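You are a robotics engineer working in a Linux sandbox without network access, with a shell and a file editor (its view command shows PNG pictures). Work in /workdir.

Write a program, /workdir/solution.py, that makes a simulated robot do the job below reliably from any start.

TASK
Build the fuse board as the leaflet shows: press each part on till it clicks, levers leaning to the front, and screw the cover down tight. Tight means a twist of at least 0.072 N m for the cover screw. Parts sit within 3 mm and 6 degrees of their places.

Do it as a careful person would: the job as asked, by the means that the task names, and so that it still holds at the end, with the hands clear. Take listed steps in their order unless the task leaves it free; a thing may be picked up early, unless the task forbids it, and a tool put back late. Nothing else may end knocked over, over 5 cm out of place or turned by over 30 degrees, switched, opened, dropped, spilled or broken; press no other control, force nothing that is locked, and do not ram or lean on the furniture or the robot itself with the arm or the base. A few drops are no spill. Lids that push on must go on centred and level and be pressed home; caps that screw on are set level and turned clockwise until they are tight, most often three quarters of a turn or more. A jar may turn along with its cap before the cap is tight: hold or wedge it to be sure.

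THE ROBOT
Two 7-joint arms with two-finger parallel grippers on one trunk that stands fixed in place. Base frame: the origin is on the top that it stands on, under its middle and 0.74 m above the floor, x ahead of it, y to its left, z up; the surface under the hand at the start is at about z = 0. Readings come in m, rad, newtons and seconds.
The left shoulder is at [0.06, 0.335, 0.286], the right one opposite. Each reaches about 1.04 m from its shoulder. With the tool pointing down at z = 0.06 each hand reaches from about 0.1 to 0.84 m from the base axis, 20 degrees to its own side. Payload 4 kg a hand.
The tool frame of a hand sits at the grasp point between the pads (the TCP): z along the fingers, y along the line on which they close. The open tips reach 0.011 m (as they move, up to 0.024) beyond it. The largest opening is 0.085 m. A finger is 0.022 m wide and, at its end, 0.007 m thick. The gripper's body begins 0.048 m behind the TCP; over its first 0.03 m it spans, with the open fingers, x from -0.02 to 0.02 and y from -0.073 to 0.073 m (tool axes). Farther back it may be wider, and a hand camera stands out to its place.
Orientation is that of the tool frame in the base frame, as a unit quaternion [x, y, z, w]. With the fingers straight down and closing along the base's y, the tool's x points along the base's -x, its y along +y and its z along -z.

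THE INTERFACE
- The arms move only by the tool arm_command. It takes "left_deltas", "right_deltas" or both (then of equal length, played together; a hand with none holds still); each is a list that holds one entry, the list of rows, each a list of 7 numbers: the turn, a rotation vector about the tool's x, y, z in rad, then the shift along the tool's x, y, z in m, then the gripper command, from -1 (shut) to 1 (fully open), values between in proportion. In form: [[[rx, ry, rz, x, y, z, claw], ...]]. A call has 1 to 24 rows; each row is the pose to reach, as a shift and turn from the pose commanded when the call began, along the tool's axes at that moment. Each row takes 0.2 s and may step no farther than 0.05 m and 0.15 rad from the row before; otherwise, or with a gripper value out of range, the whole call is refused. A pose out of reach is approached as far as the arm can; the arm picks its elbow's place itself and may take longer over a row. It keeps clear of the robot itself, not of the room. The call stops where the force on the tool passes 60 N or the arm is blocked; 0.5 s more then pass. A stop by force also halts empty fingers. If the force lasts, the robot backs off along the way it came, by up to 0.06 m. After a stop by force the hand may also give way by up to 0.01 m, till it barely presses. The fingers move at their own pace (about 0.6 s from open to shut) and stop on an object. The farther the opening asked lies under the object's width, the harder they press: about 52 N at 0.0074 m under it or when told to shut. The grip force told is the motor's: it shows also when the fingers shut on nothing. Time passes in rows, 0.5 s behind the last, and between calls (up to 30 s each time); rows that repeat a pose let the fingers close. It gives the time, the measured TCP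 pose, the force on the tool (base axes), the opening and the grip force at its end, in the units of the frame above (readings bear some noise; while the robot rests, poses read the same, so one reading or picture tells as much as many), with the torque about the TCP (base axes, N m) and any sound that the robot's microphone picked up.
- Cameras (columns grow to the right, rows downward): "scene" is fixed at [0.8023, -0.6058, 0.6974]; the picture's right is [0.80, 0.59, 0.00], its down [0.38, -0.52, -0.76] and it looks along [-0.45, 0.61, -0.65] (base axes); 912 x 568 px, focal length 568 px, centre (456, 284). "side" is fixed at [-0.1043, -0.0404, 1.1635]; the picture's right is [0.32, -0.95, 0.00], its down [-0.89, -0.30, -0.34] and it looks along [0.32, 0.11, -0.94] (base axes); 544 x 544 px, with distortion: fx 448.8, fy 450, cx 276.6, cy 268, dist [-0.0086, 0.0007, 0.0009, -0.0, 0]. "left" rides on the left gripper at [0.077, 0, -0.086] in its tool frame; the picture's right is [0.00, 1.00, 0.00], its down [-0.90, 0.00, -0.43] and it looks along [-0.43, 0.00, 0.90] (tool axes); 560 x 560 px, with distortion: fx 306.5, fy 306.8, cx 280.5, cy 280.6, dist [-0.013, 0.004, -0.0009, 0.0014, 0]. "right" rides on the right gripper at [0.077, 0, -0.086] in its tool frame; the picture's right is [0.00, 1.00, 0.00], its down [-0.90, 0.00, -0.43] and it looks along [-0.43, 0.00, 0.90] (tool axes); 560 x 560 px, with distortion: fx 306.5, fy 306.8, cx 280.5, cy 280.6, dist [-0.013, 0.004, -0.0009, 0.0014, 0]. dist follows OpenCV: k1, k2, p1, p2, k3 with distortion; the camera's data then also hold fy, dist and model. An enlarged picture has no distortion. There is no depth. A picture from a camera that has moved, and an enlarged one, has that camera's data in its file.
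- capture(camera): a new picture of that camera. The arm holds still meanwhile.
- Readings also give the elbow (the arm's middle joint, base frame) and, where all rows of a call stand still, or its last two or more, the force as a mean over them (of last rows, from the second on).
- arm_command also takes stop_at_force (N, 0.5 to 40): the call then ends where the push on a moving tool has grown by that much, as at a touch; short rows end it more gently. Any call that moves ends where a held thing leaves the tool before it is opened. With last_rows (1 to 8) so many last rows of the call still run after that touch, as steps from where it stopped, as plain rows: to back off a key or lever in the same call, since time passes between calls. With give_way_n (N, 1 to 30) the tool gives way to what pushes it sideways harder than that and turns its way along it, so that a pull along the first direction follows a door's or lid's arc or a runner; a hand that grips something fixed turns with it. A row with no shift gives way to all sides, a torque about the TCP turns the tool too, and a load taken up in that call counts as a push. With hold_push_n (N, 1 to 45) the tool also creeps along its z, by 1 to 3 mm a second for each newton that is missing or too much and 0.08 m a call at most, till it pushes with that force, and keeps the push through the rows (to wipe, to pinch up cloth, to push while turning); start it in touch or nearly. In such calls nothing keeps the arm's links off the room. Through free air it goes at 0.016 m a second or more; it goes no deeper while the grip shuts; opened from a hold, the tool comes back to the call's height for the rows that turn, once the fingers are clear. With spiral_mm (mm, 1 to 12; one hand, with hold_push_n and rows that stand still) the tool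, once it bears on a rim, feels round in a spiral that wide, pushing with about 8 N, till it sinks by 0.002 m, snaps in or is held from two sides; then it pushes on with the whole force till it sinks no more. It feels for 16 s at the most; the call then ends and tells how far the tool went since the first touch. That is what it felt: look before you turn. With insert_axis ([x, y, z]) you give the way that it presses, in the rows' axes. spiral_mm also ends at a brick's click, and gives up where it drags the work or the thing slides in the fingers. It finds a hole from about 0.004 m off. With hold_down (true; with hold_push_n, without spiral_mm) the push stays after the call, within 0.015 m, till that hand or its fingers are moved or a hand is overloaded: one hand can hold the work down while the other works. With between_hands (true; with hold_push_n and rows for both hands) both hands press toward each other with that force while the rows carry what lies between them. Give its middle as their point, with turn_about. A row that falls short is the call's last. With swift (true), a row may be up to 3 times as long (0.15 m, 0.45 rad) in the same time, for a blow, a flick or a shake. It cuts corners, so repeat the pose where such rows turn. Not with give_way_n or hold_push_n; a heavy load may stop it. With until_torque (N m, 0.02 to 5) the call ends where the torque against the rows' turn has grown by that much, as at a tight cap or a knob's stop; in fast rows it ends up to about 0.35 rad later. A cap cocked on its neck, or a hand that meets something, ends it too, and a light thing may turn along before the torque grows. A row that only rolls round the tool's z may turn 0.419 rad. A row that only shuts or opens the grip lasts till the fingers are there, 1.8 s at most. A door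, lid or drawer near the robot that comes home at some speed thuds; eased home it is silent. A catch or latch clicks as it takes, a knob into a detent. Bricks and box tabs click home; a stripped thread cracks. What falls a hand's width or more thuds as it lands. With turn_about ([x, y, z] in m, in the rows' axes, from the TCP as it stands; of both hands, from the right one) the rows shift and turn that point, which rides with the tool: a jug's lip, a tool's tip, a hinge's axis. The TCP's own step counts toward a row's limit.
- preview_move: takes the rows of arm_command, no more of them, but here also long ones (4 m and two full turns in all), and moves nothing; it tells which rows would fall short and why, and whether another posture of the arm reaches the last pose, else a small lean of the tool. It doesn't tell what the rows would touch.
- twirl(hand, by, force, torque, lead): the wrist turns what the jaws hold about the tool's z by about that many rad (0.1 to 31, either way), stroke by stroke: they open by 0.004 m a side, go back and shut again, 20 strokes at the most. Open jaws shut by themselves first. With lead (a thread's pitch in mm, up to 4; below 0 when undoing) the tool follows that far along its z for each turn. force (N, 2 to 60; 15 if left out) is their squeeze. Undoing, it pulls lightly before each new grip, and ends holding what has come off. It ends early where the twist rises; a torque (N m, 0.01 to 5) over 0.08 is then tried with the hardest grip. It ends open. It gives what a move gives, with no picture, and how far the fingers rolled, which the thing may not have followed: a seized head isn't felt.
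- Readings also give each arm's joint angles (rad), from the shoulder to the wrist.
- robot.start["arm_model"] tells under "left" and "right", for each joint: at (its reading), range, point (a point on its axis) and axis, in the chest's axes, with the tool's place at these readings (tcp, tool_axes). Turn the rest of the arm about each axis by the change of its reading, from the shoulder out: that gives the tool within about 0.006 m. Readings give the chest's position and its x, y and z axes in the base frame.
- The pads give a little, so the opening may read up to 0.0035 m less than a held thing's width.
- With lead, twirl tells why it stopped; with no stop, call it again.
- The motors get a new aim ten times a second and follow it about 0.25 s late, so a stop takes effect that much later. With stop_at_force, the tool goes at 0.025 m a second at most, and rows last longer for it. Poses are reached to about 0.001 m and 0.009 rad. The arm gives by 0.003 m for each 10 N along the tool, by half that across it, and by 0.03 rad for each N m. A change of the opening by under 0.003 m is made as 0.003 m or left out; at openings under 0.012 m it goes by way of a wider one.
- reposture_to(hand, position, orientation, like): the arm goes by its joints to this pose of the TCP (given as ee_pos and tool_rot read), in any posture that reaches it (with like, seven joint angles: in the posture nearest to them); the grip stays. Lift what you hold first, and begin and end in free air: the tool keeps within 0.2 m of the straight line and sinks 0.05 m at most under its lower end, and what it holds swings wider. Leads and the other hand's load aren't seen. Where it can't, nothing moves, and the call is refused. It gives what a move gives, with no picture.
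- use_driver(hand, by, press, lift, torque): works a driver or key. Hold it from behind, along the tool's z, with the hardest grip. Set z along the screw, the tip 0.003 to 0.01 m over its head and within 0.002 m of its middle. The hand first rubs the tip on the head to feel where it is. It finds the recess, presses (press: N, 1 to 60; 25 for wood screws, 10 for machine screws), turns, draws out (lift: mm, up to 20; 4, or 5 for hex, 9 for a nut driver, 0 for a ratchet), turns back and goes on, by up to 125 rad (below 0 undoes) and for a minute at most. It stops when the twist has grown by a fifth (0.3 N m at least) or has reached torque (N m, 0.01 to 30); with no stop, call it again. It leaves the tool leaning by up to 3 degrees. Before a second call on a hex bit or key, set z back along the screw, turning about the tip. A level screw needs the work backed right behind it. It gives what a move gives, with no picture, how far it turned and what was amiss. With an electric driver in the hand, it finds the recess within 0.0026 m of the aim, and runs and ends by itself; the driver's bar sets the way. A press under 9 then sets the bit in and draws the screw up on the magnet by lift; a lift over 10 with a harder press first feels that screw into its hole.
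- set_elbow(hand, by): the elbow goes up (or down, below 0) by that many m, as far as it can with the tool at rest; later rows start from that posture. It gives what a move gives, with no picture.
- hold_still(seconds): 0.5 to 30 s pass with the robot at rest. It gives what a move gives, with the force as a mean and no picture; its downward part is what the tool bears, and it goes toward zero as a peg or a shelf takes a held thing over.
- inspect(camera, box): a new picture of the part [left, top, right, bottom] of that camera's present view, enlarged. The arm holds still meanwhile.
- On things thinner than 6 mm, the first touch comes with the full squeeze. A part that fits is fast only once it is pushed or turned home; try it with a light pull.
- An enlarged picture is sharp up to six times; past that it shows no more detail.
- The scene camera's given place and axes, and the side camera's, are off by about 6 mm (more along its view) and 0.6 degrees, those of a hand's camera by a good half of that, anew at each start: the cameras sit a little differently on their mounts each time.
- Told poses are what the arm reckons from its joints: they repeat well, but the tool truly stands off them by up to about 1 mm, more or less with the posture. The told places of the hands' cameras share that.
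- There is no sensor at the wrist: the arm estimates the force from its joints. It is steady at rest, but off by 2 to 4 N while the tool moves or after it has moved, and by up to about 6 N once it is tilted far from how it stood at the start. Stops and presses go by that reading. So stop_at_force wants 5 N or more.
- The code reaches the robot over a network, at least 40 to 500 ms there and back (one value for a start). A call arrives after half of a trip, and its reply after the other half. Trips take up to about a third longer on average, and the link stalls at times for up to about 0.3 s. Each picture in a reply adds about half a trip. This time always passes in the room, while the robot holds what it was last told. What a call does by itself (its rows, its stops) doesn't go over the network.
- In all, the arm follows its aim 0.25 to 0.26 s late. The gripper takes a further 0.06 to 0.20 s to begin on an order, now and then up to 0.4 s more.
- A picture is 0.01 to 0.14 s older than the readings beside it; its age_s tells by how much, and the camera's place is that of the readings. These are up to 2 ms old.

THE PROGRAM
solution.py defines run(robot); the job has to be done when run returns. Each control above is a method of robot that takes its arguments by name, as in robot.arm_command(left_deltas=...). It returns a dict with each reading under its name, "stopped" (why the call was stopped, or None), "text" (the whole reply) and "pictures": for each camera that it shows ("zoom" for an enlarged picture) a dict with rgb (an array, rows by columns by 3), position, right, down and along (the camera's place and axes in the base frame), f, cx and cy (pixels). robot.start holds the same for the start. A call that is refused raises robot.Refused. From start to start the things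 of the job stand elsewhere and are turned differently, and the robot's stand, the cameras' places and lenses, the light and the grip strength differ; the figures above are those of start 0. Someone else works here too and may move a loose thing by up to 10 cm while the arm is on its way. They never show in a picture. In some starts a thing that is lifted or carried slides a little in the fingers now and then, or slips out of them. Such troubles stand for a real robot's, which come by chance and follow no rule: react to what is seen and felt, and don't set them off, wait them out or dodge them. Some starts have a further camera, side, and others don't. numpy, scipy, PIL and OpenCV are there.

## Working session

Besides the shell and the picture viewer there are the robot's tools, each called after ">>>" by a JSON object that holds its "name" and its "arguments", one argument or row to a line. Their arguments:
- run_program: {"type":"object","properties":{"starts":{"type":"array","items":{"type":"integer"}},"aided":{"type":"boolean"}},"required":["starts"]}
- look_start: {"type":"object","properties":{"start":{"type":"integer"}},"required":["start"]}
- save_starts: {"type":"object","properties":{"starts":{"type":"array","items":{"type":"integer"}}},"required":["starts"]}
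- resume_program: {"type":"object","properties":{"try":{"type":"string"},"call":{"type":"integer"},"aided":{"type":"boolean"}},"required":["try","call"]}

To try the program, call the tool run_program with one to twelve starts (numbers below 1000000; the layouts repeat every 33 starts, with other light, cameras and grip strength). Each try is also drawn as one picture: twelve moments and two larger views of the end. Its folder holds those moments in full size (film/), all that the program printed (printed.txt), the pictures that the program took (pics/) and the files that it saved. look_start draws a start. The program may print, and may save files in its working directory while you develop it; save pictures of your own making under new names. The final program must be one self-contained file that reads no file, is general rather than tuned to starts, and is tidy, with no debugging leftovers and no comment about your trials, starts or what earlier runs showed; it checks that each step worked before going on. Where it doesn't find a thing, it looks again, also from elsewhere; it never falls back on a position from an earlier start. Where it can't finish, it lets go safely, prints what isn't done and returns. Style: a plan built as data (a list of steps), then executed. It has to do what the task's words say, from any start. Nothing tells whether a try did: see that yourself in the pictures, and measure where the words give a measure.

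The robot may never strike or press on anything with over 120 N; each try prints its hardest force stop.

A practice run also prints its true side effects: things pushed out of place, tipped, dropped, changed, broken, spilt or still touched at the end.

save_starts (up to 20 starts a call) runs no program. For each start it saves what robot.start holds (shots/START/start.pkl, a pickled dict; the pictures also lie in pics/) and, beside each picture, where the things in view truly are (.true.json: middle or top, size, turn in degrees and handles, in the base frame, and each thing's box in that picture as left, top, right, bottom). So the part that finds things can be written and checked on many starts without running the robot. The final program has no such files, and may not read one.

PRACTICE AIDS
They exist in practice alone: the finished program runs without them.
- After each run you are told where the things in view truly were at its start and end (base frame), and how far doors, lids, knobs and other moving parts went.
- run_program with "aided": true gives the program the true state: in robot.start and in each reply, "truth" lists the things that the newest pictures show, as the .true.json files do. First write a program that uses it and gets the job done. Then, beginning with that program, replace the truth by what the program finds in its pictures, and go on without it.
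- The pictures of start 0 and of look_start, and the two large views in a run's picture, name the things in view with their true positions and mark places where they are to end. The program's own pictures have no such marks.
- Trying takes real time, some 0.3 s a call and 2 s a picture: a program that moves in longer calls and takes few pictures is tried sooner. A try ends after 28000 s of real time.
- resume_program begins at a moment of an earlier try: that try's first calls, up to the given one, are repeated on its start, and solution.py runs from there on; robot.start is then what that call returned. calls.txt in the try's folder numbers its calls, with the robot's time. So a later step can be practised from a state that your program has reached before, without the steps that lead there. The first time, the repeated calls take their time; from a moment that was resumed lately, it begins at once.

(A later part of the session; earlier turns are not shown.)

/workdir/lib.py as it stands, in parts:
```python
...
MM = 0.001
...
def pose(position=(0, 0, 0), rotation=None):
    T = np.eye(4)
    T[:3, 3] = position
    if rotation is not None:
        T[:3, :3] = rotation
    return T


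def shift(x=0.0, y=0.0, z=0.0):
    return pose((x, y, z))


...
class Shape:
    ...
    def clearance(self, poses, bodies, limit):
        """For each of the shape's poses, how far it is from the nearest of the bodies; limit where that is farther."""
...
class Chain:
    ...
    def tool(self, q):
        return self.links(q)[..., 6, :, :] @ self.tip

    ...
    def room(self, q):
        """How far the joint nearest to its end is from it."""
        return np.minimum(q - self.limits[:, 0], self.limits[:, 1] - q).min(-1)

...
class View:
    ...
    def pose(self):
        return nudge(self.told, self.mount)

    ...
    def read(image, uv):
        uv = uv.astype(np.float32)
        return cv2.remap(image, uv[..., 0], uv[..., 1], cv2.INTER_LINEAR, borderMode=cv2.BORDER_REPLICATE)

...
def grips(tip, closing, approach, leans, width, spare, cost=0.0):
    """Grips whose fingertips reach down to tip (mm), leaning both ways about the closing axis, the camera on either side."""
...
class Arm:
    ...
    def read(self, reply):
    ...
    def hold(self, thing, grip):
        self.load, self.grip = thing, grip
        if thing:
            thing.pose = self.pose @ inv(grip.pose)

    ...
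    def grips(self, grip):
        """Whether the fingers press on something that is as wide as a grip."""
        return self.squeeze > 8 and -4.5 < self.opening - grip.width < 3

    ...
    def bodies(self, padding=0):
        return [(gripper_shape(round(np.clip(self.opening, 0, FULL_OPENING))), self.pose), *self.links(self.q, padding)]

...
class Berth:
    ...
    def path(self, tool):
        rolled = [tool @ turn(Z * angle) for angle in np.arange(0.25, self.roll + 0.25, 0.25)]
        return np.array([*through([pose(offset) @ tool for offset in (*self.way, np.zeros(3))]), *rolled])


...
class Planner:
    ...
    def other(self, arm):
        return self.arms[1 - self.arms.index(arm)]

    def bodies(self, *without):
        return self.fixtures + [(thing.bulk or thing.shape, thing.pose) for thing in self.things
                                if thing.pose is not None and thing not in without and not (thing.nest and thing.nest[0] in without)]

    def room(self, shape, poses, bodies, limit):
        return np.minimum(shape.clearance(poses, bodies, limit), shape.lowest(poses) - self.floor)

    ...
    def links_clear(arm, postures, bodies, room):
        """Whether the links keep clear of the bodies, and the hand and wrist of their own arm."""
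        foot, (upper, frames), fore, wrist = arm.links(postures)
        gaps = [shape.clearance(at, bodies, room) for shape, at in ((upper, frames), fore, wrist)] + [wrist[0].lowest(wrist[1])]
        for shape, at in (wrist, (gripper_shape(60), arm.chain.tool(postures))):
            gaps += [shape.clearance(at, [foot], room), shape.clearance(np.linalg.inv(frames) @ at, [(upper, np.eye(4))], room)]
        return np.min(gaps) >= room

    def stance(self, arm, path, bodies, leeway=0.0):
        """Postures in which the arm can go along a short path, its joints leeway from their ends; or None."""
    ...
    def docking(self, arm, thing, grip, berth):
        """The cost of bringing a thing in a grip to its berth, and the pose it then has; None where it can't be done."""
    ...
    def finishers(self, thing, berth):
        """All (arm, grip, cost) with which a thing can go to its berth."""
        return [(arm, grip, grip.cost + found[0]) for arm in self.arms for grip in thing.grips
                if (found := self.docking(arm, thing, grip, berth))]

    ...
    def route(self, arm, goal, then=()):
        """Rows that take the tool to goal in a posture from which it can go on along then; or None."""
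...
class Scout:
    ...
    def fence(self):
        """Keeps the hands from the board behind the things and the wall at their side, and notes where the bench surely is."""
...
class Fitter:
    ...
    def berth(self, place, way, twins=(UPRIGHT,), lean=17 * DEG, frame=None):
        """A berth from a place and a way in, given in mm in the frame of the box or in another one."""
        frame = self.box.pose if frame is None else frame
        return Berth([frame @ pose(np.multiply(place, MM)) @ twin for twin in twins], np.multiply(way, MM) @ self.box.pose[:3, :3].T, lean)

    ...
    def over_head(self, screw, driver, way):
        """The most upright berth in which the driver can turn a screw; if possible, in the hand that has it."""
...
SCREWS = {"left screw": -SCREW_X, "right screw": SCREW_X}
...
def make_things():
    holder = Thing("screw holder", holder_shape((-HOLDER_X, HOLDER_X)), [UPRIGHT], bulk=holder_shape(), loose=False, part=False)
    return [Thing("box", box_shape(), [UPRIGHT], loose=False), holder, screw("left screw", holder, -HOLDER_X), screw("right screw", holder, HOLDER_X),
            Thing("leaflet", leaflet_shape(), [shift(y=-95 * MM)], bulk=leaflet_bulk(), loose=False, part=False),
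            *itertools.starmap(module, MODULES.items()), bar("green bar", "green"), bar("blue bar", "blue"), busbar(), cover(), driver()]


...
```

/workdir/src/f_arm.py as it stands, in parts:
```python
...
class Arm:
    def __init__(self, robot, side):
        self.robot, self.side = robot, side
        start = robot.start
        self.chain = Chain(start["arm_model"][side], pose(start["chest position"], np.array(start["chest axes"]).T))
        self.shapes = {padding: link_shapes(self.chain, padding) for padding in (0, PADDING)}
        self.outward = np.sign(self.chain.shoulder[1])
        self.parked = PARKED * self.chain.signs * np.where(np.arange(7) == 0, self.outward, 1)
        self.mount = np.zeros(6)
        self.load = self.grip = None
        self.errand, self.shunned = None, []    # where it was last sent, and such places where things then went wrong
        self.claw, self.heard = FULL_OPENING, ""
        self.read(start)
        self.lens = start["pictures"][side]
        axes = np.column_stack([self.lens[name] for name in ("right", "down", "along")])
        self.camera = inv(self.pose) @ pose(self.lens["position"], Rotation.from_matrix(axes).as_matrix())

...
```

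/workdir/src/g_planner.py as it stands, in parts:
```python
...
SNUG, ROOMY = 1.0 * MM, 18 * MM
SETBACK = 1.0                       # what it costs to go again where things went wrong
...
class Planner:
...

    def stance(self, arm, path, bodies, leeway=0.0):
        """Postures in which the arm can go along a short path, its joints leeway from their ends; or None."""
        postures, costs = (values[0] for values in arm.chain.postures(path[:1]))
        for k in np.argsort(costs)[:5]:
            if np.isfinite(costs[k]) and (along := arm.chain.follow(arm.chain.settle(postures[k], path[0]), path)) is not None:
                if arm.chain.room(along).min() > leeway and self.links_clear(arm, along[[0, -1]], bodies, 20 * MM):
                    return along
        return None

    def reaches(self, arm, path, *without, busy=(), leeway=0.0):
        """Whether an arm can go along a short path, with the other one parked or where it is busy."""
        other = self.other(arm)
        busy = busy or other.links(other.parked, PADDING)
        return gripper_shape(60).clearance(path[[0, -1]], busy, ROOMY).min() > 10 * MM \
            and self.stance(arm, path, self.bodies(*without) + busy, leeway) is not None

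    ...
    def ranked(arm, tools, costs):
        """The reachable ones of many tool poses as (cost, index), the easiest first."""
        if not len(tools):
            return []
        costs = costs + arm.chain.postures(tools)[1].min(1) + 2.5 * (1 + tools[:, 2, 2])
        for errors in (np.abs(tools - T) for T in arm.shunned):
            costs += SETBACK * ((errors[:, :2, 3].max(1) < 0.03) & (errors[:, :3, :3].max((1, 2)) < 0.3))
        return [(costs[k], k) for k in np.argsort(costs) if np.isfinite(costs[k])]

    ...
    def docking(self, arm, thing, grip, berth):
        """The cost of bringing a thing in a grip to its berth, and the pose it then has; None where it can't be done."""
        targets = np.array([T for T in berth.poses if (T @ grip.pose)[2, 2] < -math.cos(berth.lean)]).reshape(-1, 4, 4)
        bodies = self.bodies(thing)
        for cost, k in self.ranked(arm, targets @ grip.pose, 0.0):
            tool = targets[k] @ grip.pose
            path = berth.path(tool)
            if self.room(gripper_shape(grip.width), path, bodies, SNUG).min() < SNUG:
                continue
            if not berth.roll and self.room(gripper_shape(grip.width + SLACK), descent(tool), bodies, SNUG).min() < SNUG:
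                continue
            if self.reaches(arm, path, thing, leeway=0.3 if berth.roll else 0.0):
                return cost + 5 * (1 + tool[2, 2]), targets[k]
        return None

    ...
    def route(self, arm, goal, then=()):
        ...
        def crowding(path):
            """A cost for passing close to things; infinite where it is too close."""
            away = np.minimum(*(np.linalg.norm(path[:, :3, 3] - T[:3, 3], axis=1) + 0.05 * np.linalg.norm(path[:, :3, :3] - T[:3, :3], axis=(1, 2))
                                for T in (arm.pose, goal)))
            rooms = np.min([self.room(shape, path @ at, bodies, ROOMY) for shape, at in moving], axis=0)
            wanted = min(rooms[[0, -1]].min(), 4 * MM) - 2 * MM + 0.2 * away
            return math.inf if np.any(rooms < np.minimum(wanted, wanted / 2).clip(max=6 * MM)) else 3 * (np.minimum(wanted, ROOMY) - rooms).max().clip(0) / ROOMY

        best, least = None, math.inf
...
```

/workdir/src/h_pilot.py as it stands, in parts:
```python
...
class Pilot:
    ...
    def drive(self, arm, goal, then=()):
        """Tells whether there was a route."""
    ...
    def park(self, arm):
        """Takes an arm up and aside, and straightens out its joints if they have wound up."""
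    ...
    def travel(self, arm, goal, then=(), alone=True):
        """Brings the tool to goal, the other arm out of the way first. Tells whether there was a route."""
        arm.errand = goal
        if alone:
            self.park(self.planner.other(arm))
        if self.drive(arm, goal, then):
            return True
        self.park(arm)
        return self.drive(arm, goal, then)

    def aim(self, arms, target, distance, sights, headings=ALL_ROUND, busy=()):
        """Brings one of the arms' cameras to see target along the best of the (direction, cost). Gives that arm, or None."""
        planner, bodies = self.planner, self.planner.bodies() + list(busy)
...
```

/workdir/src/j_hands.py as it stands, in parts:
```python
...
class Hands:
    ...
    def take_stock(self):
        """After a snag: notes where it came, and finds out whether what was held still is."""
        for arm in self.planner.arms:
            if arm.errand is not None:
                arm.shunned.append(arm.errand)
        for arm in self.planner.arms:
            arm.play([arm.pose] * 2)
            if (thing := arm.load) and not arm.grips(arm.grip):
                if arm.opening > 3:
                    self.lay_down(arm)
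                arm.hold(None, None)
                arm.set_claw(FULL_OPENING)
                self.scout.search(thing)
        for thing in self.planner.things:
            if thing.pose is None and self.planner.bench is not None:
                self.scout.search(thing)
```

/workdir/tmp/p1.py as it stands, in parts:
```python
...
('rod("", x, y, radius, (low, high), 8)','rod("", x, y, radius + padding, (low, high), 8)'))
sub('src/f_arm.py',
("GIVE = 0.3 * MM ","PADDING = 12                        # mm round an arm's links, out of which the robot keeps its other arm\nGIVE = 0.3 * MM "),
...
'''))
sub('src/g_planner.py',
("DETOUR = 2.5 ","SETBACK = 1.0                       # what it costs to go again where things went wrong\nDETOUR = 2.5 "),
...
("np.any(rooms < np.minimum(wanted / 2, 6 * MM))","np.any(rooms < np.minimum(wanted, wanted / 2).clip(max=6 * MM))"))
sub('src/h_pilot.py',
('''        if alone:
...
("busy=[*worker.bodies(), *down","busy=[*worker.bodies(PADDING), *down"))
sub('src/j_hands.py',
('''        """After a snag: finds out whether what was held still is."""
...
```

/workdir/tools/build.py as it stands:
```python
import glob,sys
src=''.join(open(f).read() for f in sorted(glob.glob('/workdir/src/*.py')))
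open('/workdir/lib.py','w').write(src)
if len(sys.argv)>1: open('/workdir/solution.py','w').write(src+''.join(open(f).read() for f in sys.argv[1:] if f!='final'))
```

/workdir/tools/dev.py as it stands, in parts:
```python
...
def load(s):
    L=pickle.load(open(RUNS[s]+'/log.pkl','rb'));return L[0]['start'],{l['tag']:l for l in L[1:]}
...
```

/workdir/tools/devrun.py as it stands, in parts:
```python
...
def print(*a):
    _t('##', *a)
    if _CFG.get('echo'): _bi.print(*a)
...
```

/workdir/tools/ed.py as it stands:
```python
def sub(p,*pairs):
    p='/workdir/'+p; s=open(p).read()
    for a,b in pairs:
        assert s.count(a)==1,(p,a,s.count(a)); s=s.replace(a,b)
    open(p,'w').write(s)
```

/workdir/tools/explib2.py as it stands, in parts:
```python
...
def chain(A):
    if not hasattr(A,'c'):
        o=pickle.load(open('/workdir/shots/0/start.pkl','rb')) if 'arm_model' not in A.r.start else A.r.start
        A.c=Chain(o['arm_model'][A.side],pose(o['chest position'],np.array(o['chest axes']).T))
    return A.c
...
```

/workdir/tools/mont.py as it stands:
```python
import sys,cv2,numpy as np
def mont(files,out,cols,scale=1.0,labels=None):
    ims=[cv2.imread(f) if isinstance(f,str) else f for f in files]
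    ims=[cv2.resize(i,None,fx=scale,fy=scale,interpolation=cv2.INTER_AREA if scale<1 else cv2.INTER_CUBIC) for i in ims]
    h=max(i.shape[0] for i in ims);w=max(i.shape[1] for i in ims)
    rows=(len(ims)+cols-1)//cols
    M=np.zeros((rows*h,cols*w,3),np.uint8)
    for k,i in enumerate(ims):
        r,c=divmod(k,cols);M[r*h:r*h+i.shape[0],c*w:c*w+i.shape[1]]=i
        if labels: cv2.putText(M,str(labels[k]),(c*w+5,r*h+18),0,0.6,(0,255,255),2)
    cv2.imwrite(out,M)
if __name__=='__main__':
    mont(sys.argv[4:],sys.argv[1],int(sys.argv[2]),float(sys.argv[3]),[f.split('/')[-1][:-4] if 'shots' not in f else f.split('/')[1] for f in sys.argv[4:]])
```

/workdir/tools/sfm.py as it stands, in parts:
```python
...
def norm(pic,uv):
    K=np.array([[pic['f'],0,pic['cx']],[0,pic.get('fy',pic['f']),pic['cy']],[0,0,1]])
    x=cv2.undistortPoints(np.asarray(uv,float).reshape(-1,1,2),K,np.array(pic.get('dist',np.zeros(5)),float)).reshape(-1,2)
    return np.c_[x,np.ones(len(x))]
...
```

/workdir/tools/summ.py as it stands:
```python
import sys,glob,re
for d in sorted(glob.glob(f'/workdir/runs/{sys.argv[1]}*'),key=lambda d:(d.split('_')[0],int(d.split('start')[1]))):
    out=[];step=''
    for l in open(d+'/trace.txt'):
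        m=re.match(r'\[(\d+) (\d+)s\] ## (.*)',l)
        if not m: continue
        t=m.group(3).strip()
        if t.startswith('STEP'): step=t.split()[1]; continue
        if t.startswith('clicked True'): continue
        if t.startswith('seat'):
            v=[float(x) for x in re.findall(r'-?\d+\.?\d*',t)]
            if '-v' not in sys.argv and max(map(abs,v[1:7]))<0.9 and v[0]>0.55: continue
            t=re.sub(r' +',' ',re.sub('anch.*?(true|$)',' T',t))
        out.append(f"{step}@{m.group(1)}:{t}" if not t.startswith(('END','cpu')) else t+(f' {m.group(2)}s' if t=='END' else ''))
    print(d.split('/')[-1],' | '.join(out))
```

```bash
cd /workdir && cat > tmp/c5.py <<'E'
import sys; sys.path.insert(0,'/workdir/tools')
from dev import *
GT=pickle.load(open('tmp/GT.pkl','rb'))
print(sorted(GT))
seen=set()
for s in sorted(GT):
    st=pickle.load(open(f'/workdir/shots/{s}/start.pkl','rb')); G=GT[s]
    key=tuple((G['box'][:2,3]*50).round())
    if key in seen: continue
    seen.add(key)
    f=Fitter(type('R',(),dict(start=st)),make_things()); T=f.things; B=f.box.pose=G['box']
    T['leaflet'].pose=G['leaflet']; T['screw holder'].pose=G['holder']; T['cover'].pose=B@shift(z=.04); T['screwdriver'].pose=G['green screwdriver']
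    for n,x in SCREWS.items(): T[n].pose=B@shift(x*MM,0,.064)
    f.scout.fence()
    for a in f.arms: a.q=a.parked.copy(); a.pose=a.chain.tool(a.q)
    d=T['screwdriver']; print(s,(B[:2,3]*1000).round(),end=' ')
    for n in SCREWS:
        t0=time.time(); b=f.over_head(T[n],d,[(0,0,28),(0,0,9)]); fin=f.planner.finishers(d,b)
        print('|',n[:1],'lean %.0f'%np.degrees(np.arccos(b.poses[0][2,2])),'%.1fs'%(time.time()-t0),end=' ')
        for arm,grip,c in fin:
            P0=d.pose; arm.hold(d,grip); arm.opening=arm.claw=33
            c,at=f.planner.docking(arm,d,grip,b); path=b.path(at@grip.pose); r=f.planner.route(arm,path[0],path)
            print(arm.side[0],'%.1f'%c,None if r is None else len(r),end='; ')
            arm.hold(None,None); d.pose=P0
    print()
E
python tmp/c5.py
```

```text
[0, 1, 2, 4, 6, 10, 13, 14, 16, 17, 19, 22, 27, 30, 31]
0 [316. 186.] | l lean 0 0.5s l 0.0 18; l 0.0 18; | r lean 0 0.8s l 0.0 15; l 0.0 15; r 0.0 25; r 0.0 25; 
1 [317.  84.] | l lean 0 3.8s l 0.0 16; l 0.0 16; r 0.1 31; r 0.1 31; | r lean 0 4.2s l 0.0 16; l 0.0 16; r 0.0 25; r 0.0 25; 
2 [317. -14.] | l lean 0 2.0s l 0.0 None; l 0.0 None; r 0.0 29; r 0.0 29; | r lean 0 2.1s l 0.0 None; l 0.0 None; r 0.0 27; r 0.0 27; 
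10 [267. 135.] | l lean 0 3.6s l 0.1 None; l 0.1 None; r 0.2 40; r 0.2 41; | r lean 0 3.0s l 0.0 16; l 0.0 16; r 0.0 38; r 0.0 None; 
13 [267. 235.] | l lean 0 0.7s l 0.1 32; l 0.1 31; | r lean 0 2.5s l 0.0 38; l 0.0 45; r 0.1 None; r 0.1 None; 
16 [584. -15.] | l lean 9 1.1s l 0.6 15; l 0.6 15; r 0.4 33; r 0.4 42; | r lean 0 0.9s l 0.0 15; l 0.0 15; r 0.0 37; r 0.0 37; 
```

```bash
cd /workdir && cat > tmp/c6.py <<'E'
exec(open('tmp/c5.py').read().split('print(sorted')[0])
for s,n,k in ((2,'left screw',0),(2,'right screw',0),(10,'left screw',0),(13,'right screw',1)):
    st=pickle.load(open(f'/workdir/shots/{s}/start.pkl','rb')); G=GT[s]
    f=Fitter(type('R',(),dict(start=st)),make_things()); T=f.things; B=f.box.pose=G['box']
    T['leaflet'].pose=G['leaflet']; T['screw holder'].pose=G['holder']; T['cover'].pose=B@shift(z=.04); T['screwdriver'].pose=G['green screwdriver']
    for m,x in SCREWS.items(): T[m].pose=B@shift(x*MM,0,.064)
    f.scout.fence()
    for a in f.arms: a.q=a.parked.copy(); a.pose=a.chain.tool(a.q)
    d=T['screwdriver']; b=f.over_head(T[n],d,[(0,0,28),(0,0,9)]); arm=f.arms[k]; grip=d.grips[-1]
    arm.hold(d,grip); arm.opening=arm.claw=33
    c,at=f.planner.docking(arm,d,grip,b); path=b.path(at@grip.pose)
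    al=f.planner.stance(arm,path,f.planner.bodies(d),0.3); print(s,n,al[0],al[-1],arm.chain.room(al).min())
    print([round(float(d.shape.clearance(d.pose[None],[x],.1)[0]),3) for x in f.planner.bodies(d)], f.planner.links_clear(arm,al,f.planner.bodies(d),.008), f.planner.links_clear(arm,al,f.planner.other(arm).bodies(12),.008))
    print([f.planner.links_clear(arm,al,[x],.008) for x in f.planner.bodies(d)])
E
python tmp/c6.py
```

```text
2 left screw [-1.42 -0.71 -1.32  1.8  -0.68  1.56 -1.65] [-1.94 -0.17 -2.49  1.88 -0.11  1.13  2.66] 0.3957472778111848
[0.1, 0.1, 0.044, -0.06, 0.1, 0.1, 0.1, 0.1, 0.1, 0.1] True True
[np.True_, np.True_, np.True_, np.True_, np.True_, np.True_, np.True_, np.True_, np.True_, np.True_]
2 right screw [ 1.07  0.56  0.    1.17 -0.    1.41 -2.37] [ 0.55  0.83 -1.16  1.21  0.74  1.53  2.11] 0.5122397722705376
[0.1, 0.1, 0.044, -0.06, 0.1, 0.1, 0.1, 0.1, 0.1, 0.1] True True
[np.True_, np.True_, np.True_, np.True_, np.True_, np.True_, np.True_, np.True_, np.True_, np.True_]
10 left screw [-1.65 -0.86 -0.84  2.08 -0.6   1.7  -2.73] [-0.31 -0.17 -0.53  2.16 -0.09  1.13  1.16] 0.32818093823420913
[0.1, 0.1, -0.007, 0.087, 0.1, 0.1, 0.1, 0.1, 0.1, 0.1] True True
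[np.True_, np.True_, np.True_, np.True_, np.True_, np.True_, np.True_, np.True_, np.True_, np.True_]
13 right screw [ 1.13  0.45  0.    1.36 -0.    1.34  1.75] [ 1.79  0.67  1.19  1.45 -0.62  1.44 -2.72] 0.3385900089791285
[0.1, 0.1, -0.017, 0.1, 0.1, 0.1, 0.1, 0.1, 0.1, 0.1] True True
[np.True_, np.True_, np.True_, np.True_, np.True_, np.True_, np.True_, np.True_, np.True_, np.True_]
```

```bash
cd /workdir && cat > tmp/p2.py <<'E'
import sys; sys.path.insert(0,'/workdir/tools')
from ed import sub
sub('src/g_planner.py',
('''    def stance(self, arm, path, bodies, leeway=0.0):
        """Postures in which the arm can go along a short path, its joints leeway from their ends; or None."""''','''    def stance(self, arm, path, bodies, easy=False):
        """Postures in which the arm can go along a short path, or None. Easy ones are well away from the joints' ends."""'''),
("np.argsort(costs)[:5]:","np.argsort(costs)[:1 if easy else 5]:"),
("if arm.chain.room(along).min() > leeway and","if arm.chain.room(along).min() > 0.3 * easy and"),
("busy=(), leeway=0.0):","busy=(), easy=False):"),
("+ busy, leeway) is not None","+ busy, easy) is not None"),
("leeway=0.3 if berth.roll else 0.0","easy=berth.roll > 0"),
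('''            away = np.minimum(*(np.linalg.norm(path[:, :3, 3] - T[:3, 3], axis=1) + 0.05 * np.linalg.norm(path[:, :3, :3] - T[:3, :3], axis=(1, 2))
                                for T in (arm.pose, goal)))
            rooms = np.min([self.room(shape, path @ at, bodies, ROOMY) for shape, at in moving], axis=0)
            wanted = min(rooms[[0, -1]].min(), 4 * MM) - 2 * MM + 0.2 * away
''','''            rooms = np.min([self.room(shape, path @ at, bodies, ROOMY) for shape, at in moving], axis=0)
            wanted = np.minimum(*(min(room, 4 * MM) - 2 * MM + 0.2 * np.linalg.norm((path - T)[:, :3] * (0.05, 0.05, 0.05, 1), axis=(1, 2))
                                  for T, room in ((arm.pose, rooms[0]), (goal, max(rooms[-1], 0)))))
'''))
E
python tmp/p2.py; sed -i 's/P0=d.pose; arm.hold(d,grip)/arm.q=arm.parked*(0,1,1,1,1,1,1); arm.pose=arm.chain.tool(arm.q); P0=d.pose; arm.hold(d,grip)/; s/arm.hold(None,None); d.pose=P0/arm.hold(None,None); d.pose=P0; arm.q=arm.parked.copy(); arm.pose=arm.chain.tool(arm.q)/' tmp/c5.py; python tmp/c5.py
```

```text
[0, 1, 2, 4, 6, 10, 13, 14, 16, 17, 19, 22, 27, 30, 31]
0 [316. 186.] | l lean 0 0.2s l 0.0 20; l 0.0 20; | r lean 0 0.3s l 0.0 14; l 0.0 14; r 0.0 24; r 0.0 24; 
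1 [317.  84.] | l lean 0 1.1s l 0.0 18; l 0.0 18; r 0.1 30; r 0.1 30; | r lean 0 1.2s l 0.0 15; l 0.0 15; r 0.0 24; r 0.0 24; 
2 [317. -14.] | l lean 0 1.6s l 1.0 41; l 1.0 42; r 0.0 28; r 0.0 28; | r lean 0 0.6s l 0.0 16; l 0.0 16; r 0.0 26; r 0.0 26; 
10 [267. 135.] | l lean 0 1.7s l 0.1 26; l 0.1 37; r 0.2 40; r 0.2 37; | r lean 0 0.8s l 0.0 26; l 0.0 35; r 0.0 49; r 0.0 None; 
13 [267. 235.] | l lean 0 0.2s l 0.1 41; l 0.1 40; | r lean 0 0.7s l 0.0 44; l 0.0 40; r 0.1 35; r 0.1 None; 
16 [584. -15.] | l lean 9 0.4s l 0.6 16; l 0.6 16; r 0.4 24; r 0.4 24; | r lean 0 0.3s l 0.0 16; l 0.0 16; r 0.0 26; r 0.0 26; 
```

```bash
cd /workdir && cat > tmp/p3.py <<'E'
import sys; sys.path.insert(0,'/workdir/tools')
from ed import sub
sub('src/g_planner.py',
('''        for errors in (np.abs(tools - T) for T in arm.shunned):
            costs += SETBACK * ((errors[:, :2, 3].max(1) < 0.03) & (errors[:, :3, :3].max((1, 2)) < 0.3))
''','''        for T, cost in arm.shunned:
            costs[(np.abs(tools - T)[:, :2, 3].max(1) < 0.03) & (np.abs(tools - T)[:, :3, :3].max((1, 2)) < 0.3)] += cost
'''))
sub('src/f_arm.py',
("        self.errand, self.shunned = None, []    # where it was last sent, and such places where things then went wrong\n",
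"        self.errand, self.shunned = None, []    # where it was last sent; and (pose, cost) where that went wrong\n"))
sub('src/j_hands.py',("arm.shunned.append(arm.errand)","arm.shunned.append((arm.errand, SETBACK))"))
sub('src/h_pilot.py',
('''        self.park(arm)
        return self.drive(arm, goal, then)
''','''        self.park(arm)
        if not (arrived := self.drive(arm, goal, then)):
            arm.shunned.append((goal, math.inf))
        return arrived
'''))
E
python tmp/p3.py; python tools/build.py tools/devrun.py; echo "dict()" > tmp/cfg.txt; python tmp/c5.py | head -3
```

```text
[0, 1, 2, 4, 6, 10, 13, 14, 16, 17, 19, 22, 27, 30, 31]
0 [316. 186.] | l lean 0 0.2s l 0.0 20; l 0.0 20; | r lean 0 0.3s l 0.0 14; l 0.0 14; r 0.0 24; r 0.0 24; 
1 [317.  84.] | l lean 0 1.0s l 0.0 18; l 0.0 18; r 0.1 30; r 0.1 30; | r lean 0 1.1s l 0.0 15; l 0.0 15; r 0.0 24; r 0.0 24; 
```

>>> {"name": "run_program", "arguments": {
  "starts": [1,16,4,6,10,13,14,22],
  "aided": true
}}

```text
start 1: the program ran to its end; ended at 360 s after 153 calls; force stops 0; side effects: none; picture: runs/043_start1/film.png
truly, at the start (base frame, m): fuse board cover middle [0.362, 0.391, 0.025], turned -90.0 degrees; blank module middle [0.341, -0.151, 0.036], turned -87.0 degrees; green breaker middle [0.128, -0.168, 0.041], turned -99.0 degrees; yellow breaker middle [0.283, -0.331, 0.041], turned -109.0 degrees; grey breaker middle [0.125, -0.235, 0.041], turned -99.0 degrees; blue breaker middle [0.2, -0.111, 0.041], turned -71.0 degrees; purple breaker middle [0.229, -0.208, 0.041], turned -120.0 degrees; earth leakage trip middle [0.219, -0.421, 0.018], turned -146.0 degrees; surge module middle [0.372, -0.282, 0.037], turned -86.0 degrees; main isolator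 middle [0.455, -0.198, 0.018], turned -32.0 degrees; busbar middle [0.098, 0.208, 0.01], turned 40.0 degrees; green terminal bar middle [0.607, -0.187, 0.008], turned -53.0 degrees; blue terminal bar middle [0.141, 0.013, 0.008], turned 5.0 degrees; cover screw middle [0.225, 0.342, 0.016], turned -90.0 degrees; cover screw middle [0.225, 0.298, 0.016], turned -90.0 degrees; leaflet middle [0.65, 0.093, 0.133], turned -91.0 degrees
truly, at the end (base frame, m): fuse board cover middle [0.362, 0.391, 0.025], turned -90.0 degrees; blank module middle [0.341, -0.151, 0.036], turned -87.0 degrees; green breaker middle [0.128, -0.168, 0.041], turned -99.0 degrees; yellow breaker middle [0.283, -0.331, 0.041], turned -109.0 degrees; grey breaker middle [0.125, -0.235, 0.041], turned -99.0 degrees; blue breaker middle [0.2, -0.111, 0.041], turned -71.0 degrees; purple breaker middle [0.229, -0.208, 0.041], turned -120.0 degrees; earth leakage trip middle [0.219, -0.421, 0.018], turned -146.0 degrees; surge module middle [0.372, -0.282, 0.037], turned -86.0 degrees; main isolator middle [0.455, -0.198, 0.018], turned -32.0 degrees; busbar middle [0.098, 0.208, 0.01], turned 40.0 degrees; green terminal bar middle [0.607, -0.187, 0.008], turned -53.0 degrees; blue terminal bar middle [0.141, 0.013, 0.008], turned 5.0 degrees; cover screw middle [0.225, 0.342, 0.016], turned -90.0 degrees; cover screw middle [0.225, 0.298, 0.016], turned -90.0 degrees
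STUCK the green bar can't be found

start 16: the program ran to its end; ended at 2274 s after 1464 calls; force stops 0; side effects: none; picture: runs/043_start16/film.png
truly, at the start (base frame, m): fuse board cover middle [0.902, -0.116, 0.025], turned 180.0 degrees; blank module middle [0.285, 0.055, 0.036], turned -179.0 degrees; green breaker middle [0.328, 0.1, 0.041], turned -173.0 degrees; yellow breaker middle [0.126, 0.016, 0.041], turned -178.0 degrees; grey breaker middle [0.183, 0.038, 0.041], turned 154.0 degrees; blue breaker middle [0.38, 0.045, 0.041], turned -178.0 degrees; purple breaker middle [0.242, 0.093, 0.041], turned -175.0 degrees; earth leakage trip middle [0.426, 0.04, 0.041], turned 1.0 degrees; surge module middle [0.154, -0.097, 0.037], turned -172.0 degrees; main isolator middle [0.437, 0.216, 0.018], turned -11.0 degrees; busbar middle [0.972, 0.027, 0.01], turned -1.0 degrees; green terminal bar middle [0.376, -0.132, 0.008], turned 6.0 degrees; blue terminal bar middle [0.237, -0.147, 0.008], turned 72.0 degrees; cover screw middle [0.842, 0.074, 0.016], turned -180.0 degrees; cover screw middle [0.798, 0.074, 0.016], turned -180.0 degrees; leaflet middle [0.572, -0.343, 0.133], turned 179.0 degrees
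truly, at the end (base frame, m): fuse board cover middle [0.584, -0.015, 0.065], turned -180.0 degrees; blank module middle [0.675, -0.006, 0.045], turned 180.0 degrees; green breaker middle [0.657, -0.006, 0.05], turned -180.0 degrees; yellow breaker middle [0.639, -0.005, 0.05], turned 180.0 degrees; grey breaker middle [0.621, -0.005, 0.05], turned 180.0 degrees; blue breaker middle [0.603, -0.005, 0.05], turned 180.0 degrees; purple breaker middle [0.585, -0.005, 0.05], turned -180.0 degrees; earth leakage trip middle [0.558, -0.005, 0.05], turned -180.0 degrees; surge module middle [0.531, -0.006, 0.046], turned 180.0 degrees; main isolator middle [0.504, -0.006, 0.05], turned 180.0 degrees; busbar middle [0.612, 0.037, 0.061], turned 180.0 degrees; green terminal bar middle [0.643, -0.082, 0.043], turned 0.0 degrees; blue terminal bar middle [0.527, -0.081, 0.043], turned -180.0 degrees; cover screw middle [0.708, -0.016, 0.069], turned 115.0 degrees; cover screw middle [0.462, -0.015, 0.069], turned -20.0 degrees

start 4: the program ran to its end; ended at 2215 s after 1212 calls; force stops 0; side effects: none; picture: runs/043_start4/film.png
truly, at the start (base frame, m): fuse board cover middle [0.394, 0.519, 0.025], turned -83.0 degrees; blank module middle [0.457, 0.025, 0.036], turned -74.0 degrees; green breaker middle [0.128, -0.06, 0.041], turned -110.0 degrees; yellow breaker middle [0.141, -0.256, 0.041], turned -100.0 degrees; grey breaker middle [0.281, -0.232, 0.041], turned -107.0 degrees; blue breaker middle [0.251, -0.06, 0.041], turned -76.0 degrees; purple breaker middle [0.157, -0.144, 0.041], turned -91.0 degrees; earth leakage trip middle [0.013, -0.152, 0.018], turned 71.0 degrees; surge module middle [0.349, -0.182, 0.037],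 turned -84.0 degrees; main isolator middle [0.364, -0.035, 0.018], turned -157.0 degrees; busbar middle [0.12, 0.44, 0.01], turned 68.0 degrees; green terminal bar middle [0.419, -0.258, 0.008], turned 169.0 degrees; blue terminal bar middle [0.561, -0.143, 0.008], turned 59.0 degrees; green screwdriver middle [0.466, 0.236, 0.015], turned -95.0 degrees; leaflet middle [0.629, 0.134, 0.133], turned -91.0 degrees
truly, at the end (base frame, m): fuse board cover middle [0.316, 0.184, 0.065], turned -90.0 degrees; blank module middle [0.306, 0.275, 0.045], turned -90.0 degrees; green breaker middle [0.306, 0.257, 0.05], turned -90.0 degrees; yellow breaker middle [0.305, 0.239, 0.05], turned -90.0 degrees; grey breaker middle [0.306, 0.221, 0.05], turned -90.0 degrees; blue breaker middle [0.306, 0.203, 0.05], turned -90.0 degrees; purple breaker middle [0.306, 0.185, 0.05], turned -90.0 degrees; earth leakage trip middle [0.305, 0.159, 0.05], turned -90.0 degrees; surge module middle [0.305, 0.131, 0.046], turned -90.0 degrees; main isolator middle [0.305, 0.104, 0.05], turned -90.0 degrees; busbar middle [0.263, 0.212, 0.061], turned -90.0 degrees; green terminal bar middle [0.381, 0.243, 0.043], turned -90.0 degrees; blue terminal bar middle [0.381, 0.127, 0.043], turned -90.0 degrees; cover screw middle [0.315, 0.062, 0.069], turned 101.0 degrees

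start 6: the program ran to its end; ended at 2049 s after 1126 calls; force stops 0; side effects: none; picture: runs/043_start6/film.png
truly, at the start (base frame, m): fuse board cover middle [0.383, 0.41, 0.025], turned -89.0 degrees; blank module middle [0.335, -0.156, 0.036], turned -97.0 degrees; green breaker middle [0.219, -0.17, 0.041], turned -86.0 degrees; yellow breaker middle [0.184, -0.35, 0.041], turned -87.0 degrees; grey breaker middle [0.248, -0.28, 0.041], turned -115.0 degrees; blue breaker middle [0.146, -0.063, 0.041], turned -92.0 degrees; purple breaker middle [0.234, -0.21, 0.041], turned -93.0 degrees; earth leakage trip middle [0.48, -0.271, 0.018], turned -49.0 degrees; surge module middle [0.367, -0.268, 0.037], turned -99.0 degrees; main isolator middle [0.12, 0.011, 0.018], turned 137.0 degrees; busbar middle [0.215, 0.445, 0.01], turned 122.0 degrees; green terminal bar middle [0.091, -0.233, 0.008], turned 139.0 degrees; blue terminal bar middle [0.368, -0.415, 0.008], turned -60.0 degrees; cover screw middle [0.225, 0.342, 0.016], turned -90.0 degrees; cover screw middle [0.225, 0.298, 0.016], turned -90.0 degrees; leaflet middle [0.649, 0.038, 0.133], turned -89.0 degrees
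truly, at the end (base frame, m): fuse board cover middle [0.316, 0.086, 0.065], turned -90.0 degrees; blank module middle [0.305, 0.175, 0.045], turned -90.0 degrees; green breaker middle [0.306, 0.157, 0.05], turned -90.0 degrees; yellow breaker middle [0.306, 0.139, 0.05], turned -90.0 degrees; grey breaker middle [0.306, 0.121, 0.05], turned -90.0 degrees; blue breaker middle [0.306, 0.103, 0.05], turned -90.0 degrees; purple breaker middle [0.306, 0.085, 0.05], turned -90.0 degrees; earth leakage trip middle [0.305, 0.058, 0.05], turned -90.0 degrees; surge module middle [0.306, 0.031, 0.046], turned -90.0 degrees; main isolator middle [0.305, 0.005, 0.05], turned -90.0 degrees; busbar middle [0.263, 0.112, 0.061], turned -90.0 degrees; green terminal bar middle [0.381, 0.143, 0.043], turned 90.0 degrees; blue terminal bar middle [0.381, 0.027, 0.043], turned -90.0 degrees; cover screw middle [0.316, -0.038, 0.069], turned -84.0 degrees; cover screw middle [0.315, 0.208, 0.069], turned 139.0 degrees

start 10: the program ran to its end; ended at 1921 s after 1120 calls; force stops 0; side effects: none; picture: runs/043_start10/film.png
truly, at the start (base frame, m): fuse board cover middle [0.359, 0.484, 0.025], turned -93.0 degrees; blank module middle [0.294, -0.18, 0.036], turned -70.0 degrees; green breaker middle [0.133, -0.107, 0.041], turned -88.0 degrees; yellow breaker middle [0.083, -0.174, 0.041], turned -128.0 degrees; grey breaker middle [0.229, -0.263, 0.041], turned -86.0 degrees; blue breaker middle [0.238, -0.082, 0.041], turned -54.0 degrees; purple breaker middle [0.189, -0.158, 0.041], turned -104.0 degrees; earth leakage trip middle [0.193, -0.382, 0.018], turned -92.0 degrees; surge module middle [0.323, -0.301, 0.037], turned -91.0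 degrees; main isolator middle [0.41, -0.139, 0.018], turned 150.0 degrees; busbar middle [0.029, 0.446, 0.01], turned -78.0 degrees; green terminal bar middle [0.478, -0.246, 0.008], turned 130.0 degrees; blue terminal bar middle [0.398, -0.044, 0.008], turned -165.0 degrees; cover screw middle [0.175, 0.392, 0.016], turned -90.0 degrees; cover screw middle [0.175, 0.348, 0.016], turned -90.0 degrees; leaflet middle [0.607, 0.121, 0.133], turned -91.0 degrees
truly, at the end (base frame, m): fuse board cover middle [0.265, 0.134, 0.065], turned -90.0 degrees; blank module middle [0.256, 0.225, 0.045], turned -90.0 degrees; green breaker middle [0.256, 0.207, 0.05], turned -90.0 degrees; yellow breaker middle [0.255, 0.189, 0.05], turned -90.0 degrees; grey breaker middle [0.255, 0.171, 0.05], turned -90.0 degrees; blue breaker middle [0.256, 0.153, 0.05], turned -90.0 degrees; purple breaker middle [0.255, 0.135, 0.05], turned -90.0 degrees; earth leakage trip middle [0.255, 0.108, 0.05], turned -90.0 degrees; surge module middle [0.255, 0.081, 0.046], turned -90.0 degrees; main isolator middle [0.256, 0.054, 0.05], turned -90.0 degrees; busbar middle [0.213, 0.162, 0.061], turned -90.0 degrees; green terminal bar middle [0.331, 0.193, 0.043], turned 90.0 degrees; blue terminal bar middle [0.331, 0.077, 0.043], turned -90.0 degrees; cover screw middle [0.265, 0.012, 0.069], turned -63.0 degrees; cover screw middle [0.265, 0.258, 0.069], turned 179.0 degrees

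start 13: the program ran to its end; ended at 2011 s after 1095 calls; force stops 0; side effects: none; picture: runs/043_start13/film.png
truly, at the start (base frame, m): fuse board cover middle [0.315, 0.588, 0.025], turned -92.0 degrees; blank module middle [0.269, -0.048, 0.036], turned -81.0 degrees; green breaker middle [0.163, -0.026, 0.041], turned -87.0 degrees; yellow breaker middle [0.104, -0.176, 0.041], turned -93.0 degrees; grey breaker middle [0.079, -0.078, 0.041], turned -66.0 degrees; blue breaker middle [0.152, 0.02, 0.041], turned -89.0 degrees; purple breaker middle [0.266, 0.041, 0.041], turned -94.0 degrees; earth leakage trip middle [0.33, -0.117, 0.041], turned -104.0 degrees; surge module middle [0.309, -0.182, 0.037], turned -90.0 degrees; main isolator middle [0.44, 0.026, 0.018], turned 103.0 degrees; busbar middle [-0.005, 0.65, 0.01], turned 90.0 degrees; green terminal bar middle [0.389, -0.295, 0.008], turned 84.0 degrees; blue terminal bar middle [0.505, -0.093, 0.008], turned -164.0 degrees; cover screw middle [0.175, 0.492, 0.016], turned -90.0 degrees; cover screw middle [0.175, 0.448, 0.016], turned -90.0 degrees; leaflet middle [0.578, 0.344, 0.133], turned -91.0 degrees
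truly, at the end (base frame, m): fuse board cover middle [0.266, 0.236, 0.065], turned -90.0 degrees; blank module middle [0.256, 0.325, 0.045], turned -90.0 degrees; green breaker middle [0.256, 0.307, 0.05], turned -90.0 degrees; yellow breaker middle [0.255, 0.289, 0.05], turned -90.0 degrees; grey breaker middle [0.255, 0.271, 0.05], turned -90.0 degrees; blue breaker middle [0.256, 0.253, 0.05], turned -90.0 degrees; purple breaker middle [0.256, 0.235, 0.05], turned -90.0 degrees; earth leakage trip middle [0.255, 0.209, 0.05], turned -90.0 degrees; surge module middle [0.256, 0.181, 0.046], turned -90.0 degrees; main isolator middle [0.256, 0.154, 0.05], turned -90.0 degrees; busbar middle [0.213, 0.262, 0.061], turned -90.0 degrees; green terminal bar middle [0.331, 0.293, 0.043], turned 90.0 degrees; blue terminal bar middle [0.331, 0.177, 0.043], turned -90.0 degrees; cover screw middle [0.265, 0.358, 0.069], turned -165.0 degrees; cover screw middle [0.265, 0.112, 0.069], turned -137.0 degrees

start 14: the program ran to its end; ended at 1976 s after 1130 calls; force stops 0; side effects: none; picture: runs/043_start14/film.png
truly, at the start (base frame, m): fuse board cover middle [0.453, 0.533, 0.025], turned 9.0 degrees; blank module middle [0.398, -0.117, 0.036], turned -103.0 degrees; green breaker middle [0.231, -0.087, 0.041], turned -85.0 degrees; yellow breaker middle [0.203, -0.28, 0.041], turned -78.0 degrees; grey breaker middle [0.107, -0.058, 0.041], turned -116.0 degrees; blue breaker middle [0.273, -0.045, 0.041], turned -97.0 degrees; purple breaker middle [0.333, -0.171, 0.041], turned -78.0 degrees; earth leakage trip middle [0.399, -0.018, 0.018], turned -43.0 degrees; surge module middle [0.359, -0.23, 0.037], turned -73.0 degrees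; main isolator middle [0.122, -0.189, 0.018], turned 61.0 degrees; busbar middle [0.131, 0.547, 0.01], turned 83.0 degrees; green terminal bar middle [0.487, -0.059, 0.008], turned 97.0 degrees; blue terminal bar middle [0.52, -0.175, 0.008], turned -153.0 degrees; cover screw middle [0.225, 0.442, 0.016], turned -90.0 degrees; cover screw middle [0.225, 0.398, 0.016], turned -90.0 degrees; leaflet middle [0.629, 0.185, 0.133], turned -90.0 degrees
truly, at the end (base frame, m): fuse board cover middle [0.316, 0.185, 0.065], turned -90.0 degrees; blank module middle [0.306, 0.275, 0.045], turned -90.0 degrees; green breaker middle [0.306, 0.257, 0.05], turned -90.0 degrees; yellow breaker middle [0.306, 0.239, 0.05], turned -90.0 degrees; grey breaker middle [0.305, 0.221, 0.05], turned -90.0 degrees; blue breaker middle [0.306, 0.203, 0.05], turned -90.0 degrees; purple breaker middle [0.305, 0.185, 0.05], turned -90.0 degrees; earth leakage trip middle [0.305, 0.158, 0.05], turned -90.0 degrees; surge module middle [0.306, 0.131, 0.046], turned -90.0 degrees; main isolator middle [0.305, 0.105, 0.05], turned -90.0 degrees; green terminal bar middle [0.381, 0.243, 0.043], turned -90.0 degrees; cover screw middle [0.315, 0.062, 0.069], turned 124.0 degrees

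start 22: the program ran to its end; ended at 1079 s after 663 calls; force stops 0; side effects: cu cover is still touched; picture: runs/043_start22/film.png
truly, at the start (base frame, m): fuse board cover middle [0.931, -0.098, 0.025], turned 172.0 degrees; blank module middle [0.329, 0.063, 0.036], turned -162.0 degrees; green breaker middle [0.417, 0.179, 0.041], turned 146.0 degrees; yellow breaker middle [0.142, 0.147, 0.041], turned -154.0 degrees; grey breaker middle [0.204, 0.169, 0.041], turned -174.0 degrees; blue breaker middle [0.385, 0.063, 0.041], turned 167.0 degrees; purple breaker middle [0.248, -0.007, 0.041], turned 176.0 degrees; earth leakage trip middle [0.423, -0.173, 0.018], turned -83.0 degrees; surge module middle [0.147, -0.043, 0.037], turned -153.0 degrees; main isolator middle [0.218, -0.186, 0.018], turned 118.0 degrees; busbar middle [0.882, 0.206, 0.01], turned 51.0 degrees; green terminal bar middle [0.309, -0.161, 0.008], turned -95.0 degrees; blue terminal bar middle [0.358, -0.046, 0.008], turned 79.0 degrees; cover screw middle [0.842, 0.074, 0.016], turned -180.0 degrees; cover screw middle [0.798, 0.074, 0.016], turned -180.0 degrees; leaflet middle [0.586, -0.348, 0.133], turned 178.0 degrees
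truly, at the end (base frame, m): fuse board cover middle [0.86, -0.189, 0.064], turned 169.0 degrees; blank module middle [0.675, -0.005, 0.045], turned -180.0 degrees; green breaker middle [0.657, -0.006, 0.05], turned 180.0 degrees; yellow breaker middle [0.639, -0.005, 0.05], turned -180.0 degrees; grey breaker middle [0.621, -0.005, 0.05], turned 180.0 degrees; blue breaker middle [0.603, -0.005, 0.05], turned 180.0 degrees; purple breaker middle [0.585, -0.005, 0.05], turned -180.0 degrees; earth leakage trip middle [0.558, -0.005, 0.05], turned -180.0 degrees; surge module middle [0.531, -0.006, 0.046], turned -180.0 degrees; main isolator middle [0.504, -0.006, 0.05], turned 180.0 degrees; busbar middle [0.612, 0.037, 0.061], turned -180.0 degrees; green terminal bar middle [0.643, -0.082, 0.043], turned 0.0 degrees; blue terminal bar middle [0.527, -0.081, 0.043], turned -180.0 degrees; green screwdriver middle [0.628, -0.181, 0.015], turned 177.0 degrees; leaflet middle [0.586, -0.348, 0.133], turned 178.0 degrees
STUCK it went wrong too often
```

```bash
cd /workdir && python tools/summ.py 043 | cut -c1-900; grep -h "## cpu" runs/043_*/trace.txt
```

```text
043_start1 0@152:STUCK the green bar can't be found | cpu 57 wall 414 mem 320
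043_start4 2@107:the fingers shut to 0 mm at the blue bar | 2@114:the blue bar is not as it was | 2@121:the blue bar is not as it was | 5@391:seat 0.73 [-0.9 -0. 0.1] [-0.1 0.3 0.2] T [-0.4 -0.8 0. ] | 13@769:seat 0.77 [0.1 0.9 0.2] [ 0.7 -0. 0. ] T [0.6 0.3 0. ] | 16@1013:wound 74 max 0.32 | 17@1185:wound 75 max 0.41 | END 2215s | cpu 309 wall 2601 mem 358
043_start6 2@106:the blue bar is not as it was | 2@112:the blue bar is not as it was | 2@125:no route for the right arm | 12@662:seat 0.79 [ 0.1 -0.3 0.4] [-0.9 0.3 -0.3] T [ 0.1 -0.3 -0. ] | 13@699:seat 0.84 [ 0.5 0.8 -1.3] [ 0.1 -0. -0.5] T [0.1 0.5 0. ] | 16@926:wound 77 max 0.45 | 17@1099:wound 75 max 0.52 | END 2049s | cpu 244 wall 2462 mem 320
043_start10 4@271:seat 0.78 [-1.3 -0.3 -0.6] [0.3 1.5 0.1] T [ 0.1 -0.3 -0.2] | 12@662:seat 0.76 [ 0.1 -0.3 0.7] [-1.2 0.1 -0. ] T [ 0.1 -0.3 -0. ] | 16@921:wound 76 max 0.56 | 17@1093:wound 74 max 0.32 | END 1921s | cpu 253 wall 2334 mem 321
043_start13 12@643:seat 0.79 [ 0. -0.6 0.2] [-1.3 0.2 -0.2] T [-0.1 0.3 -0. ] | 13@680:seat 0.72 [ 0.1 -0.7 -1.3] [ 0.3 -0.1 -0.2] T [0.1 0.1 0. ] | 16@904:wound 77 max 0.56 | 17@1068:wound 74 max 0.63 | END 2010s | cpu 189 wall 2327 mem 320
043_start14 3@219:seat 0.78 [-0.9 0.1 0.1] [0.1 0.2 0.2] T [-0.8 -0.4 0. ] | 5@320:seat 0.72 [-1. 0. 0.3] [0.1 0.4 0.1] T [-0.8 -0.3 0. ] | 12@670:seat 0.82 [ 0. -0.3 0.9] [-0.5 -0.3 -0.2] T [ 0.2 -0.2 -0. ] | 13@711:seat 0.79 [ 0.4 -0.4 -1.4] [ 0.2 -0.1 0.3] T [-0.8 0.7 0. ] | 16@943:wound 75 max 0.67 | 17@1104:wound 77 max 0.39 | END 1976s | cpu 264 wall 2428 mem 319
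043_start16 5@281:seat 0.83 [-0.9 0. 0.1] [ 0.1 -0.1 0.1] T [-1.4 -0.7 0. ] | 14@698:the left screw is not as it was | 16@892:the screwdriver has slid off the left screw | 16@917:the screwdriver has slid off the left screw | 16@1023:the screwdriver doesn't get into a good grip | 16@1255:wound 68 max 0.50 | 17@1436:wound 76 max 0.34 | END 2274s | cpu 241 wall 2681 mem 335
043_start22 1@101:seat 0.73 [-0.1 0.3 0.2] [ 1. -0.1 0.3] T [0.4 0.5 0.1] | 12@634:seat 0.74 [-0. -0.5 0.6] [-1.2 -0.2 0.1] T [ 0.2 -0.5 -0. ] | 13@643:the right arm was stopped: stopped in row 5 (right hand): the arm was blocked; the commanded pose is now the measured one | 13@646:the right arm was stopped: stopped in row 6 (right hand): the arm was blocked; the commanded pose is now the measured one | 13@649:the right arm was stopped: stopped in row 6 (right hand): the arm was blocked; the commanded pose is now the measured one | 13@652:the right arm was stopped: stopped in row 6 (right hand): the arm was blocked; the commanded pose is now the measured one | 13@655:the right arm was stopped: stopped in row 5 (right hand): the arm was blocked; the commanded pose is now the measured one | 13@658:the right arm was stopped: stopped in row 5 (right hand): the arm was blocked; the commanded 
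[153 360s] ## cpu 57 wall 414 mem 320
[1120 1921s] ## cpu 253 wall 2334 mem 321
[1095 2010s] ## cpu 189 wall 2327 mem 320
[1130 1976s] ## cpu 264 wall 2428 mem 319
[1464 2274s] ## cpu 241 wall 2681 mem 335
[663 1079s] ## cpu 163 wall 1336 mem 340
[1212 2215s] ## cpu 309 wall 2601 mem 358
[1126 2049s] ## cpu 244 wall 2462 mem 320
```

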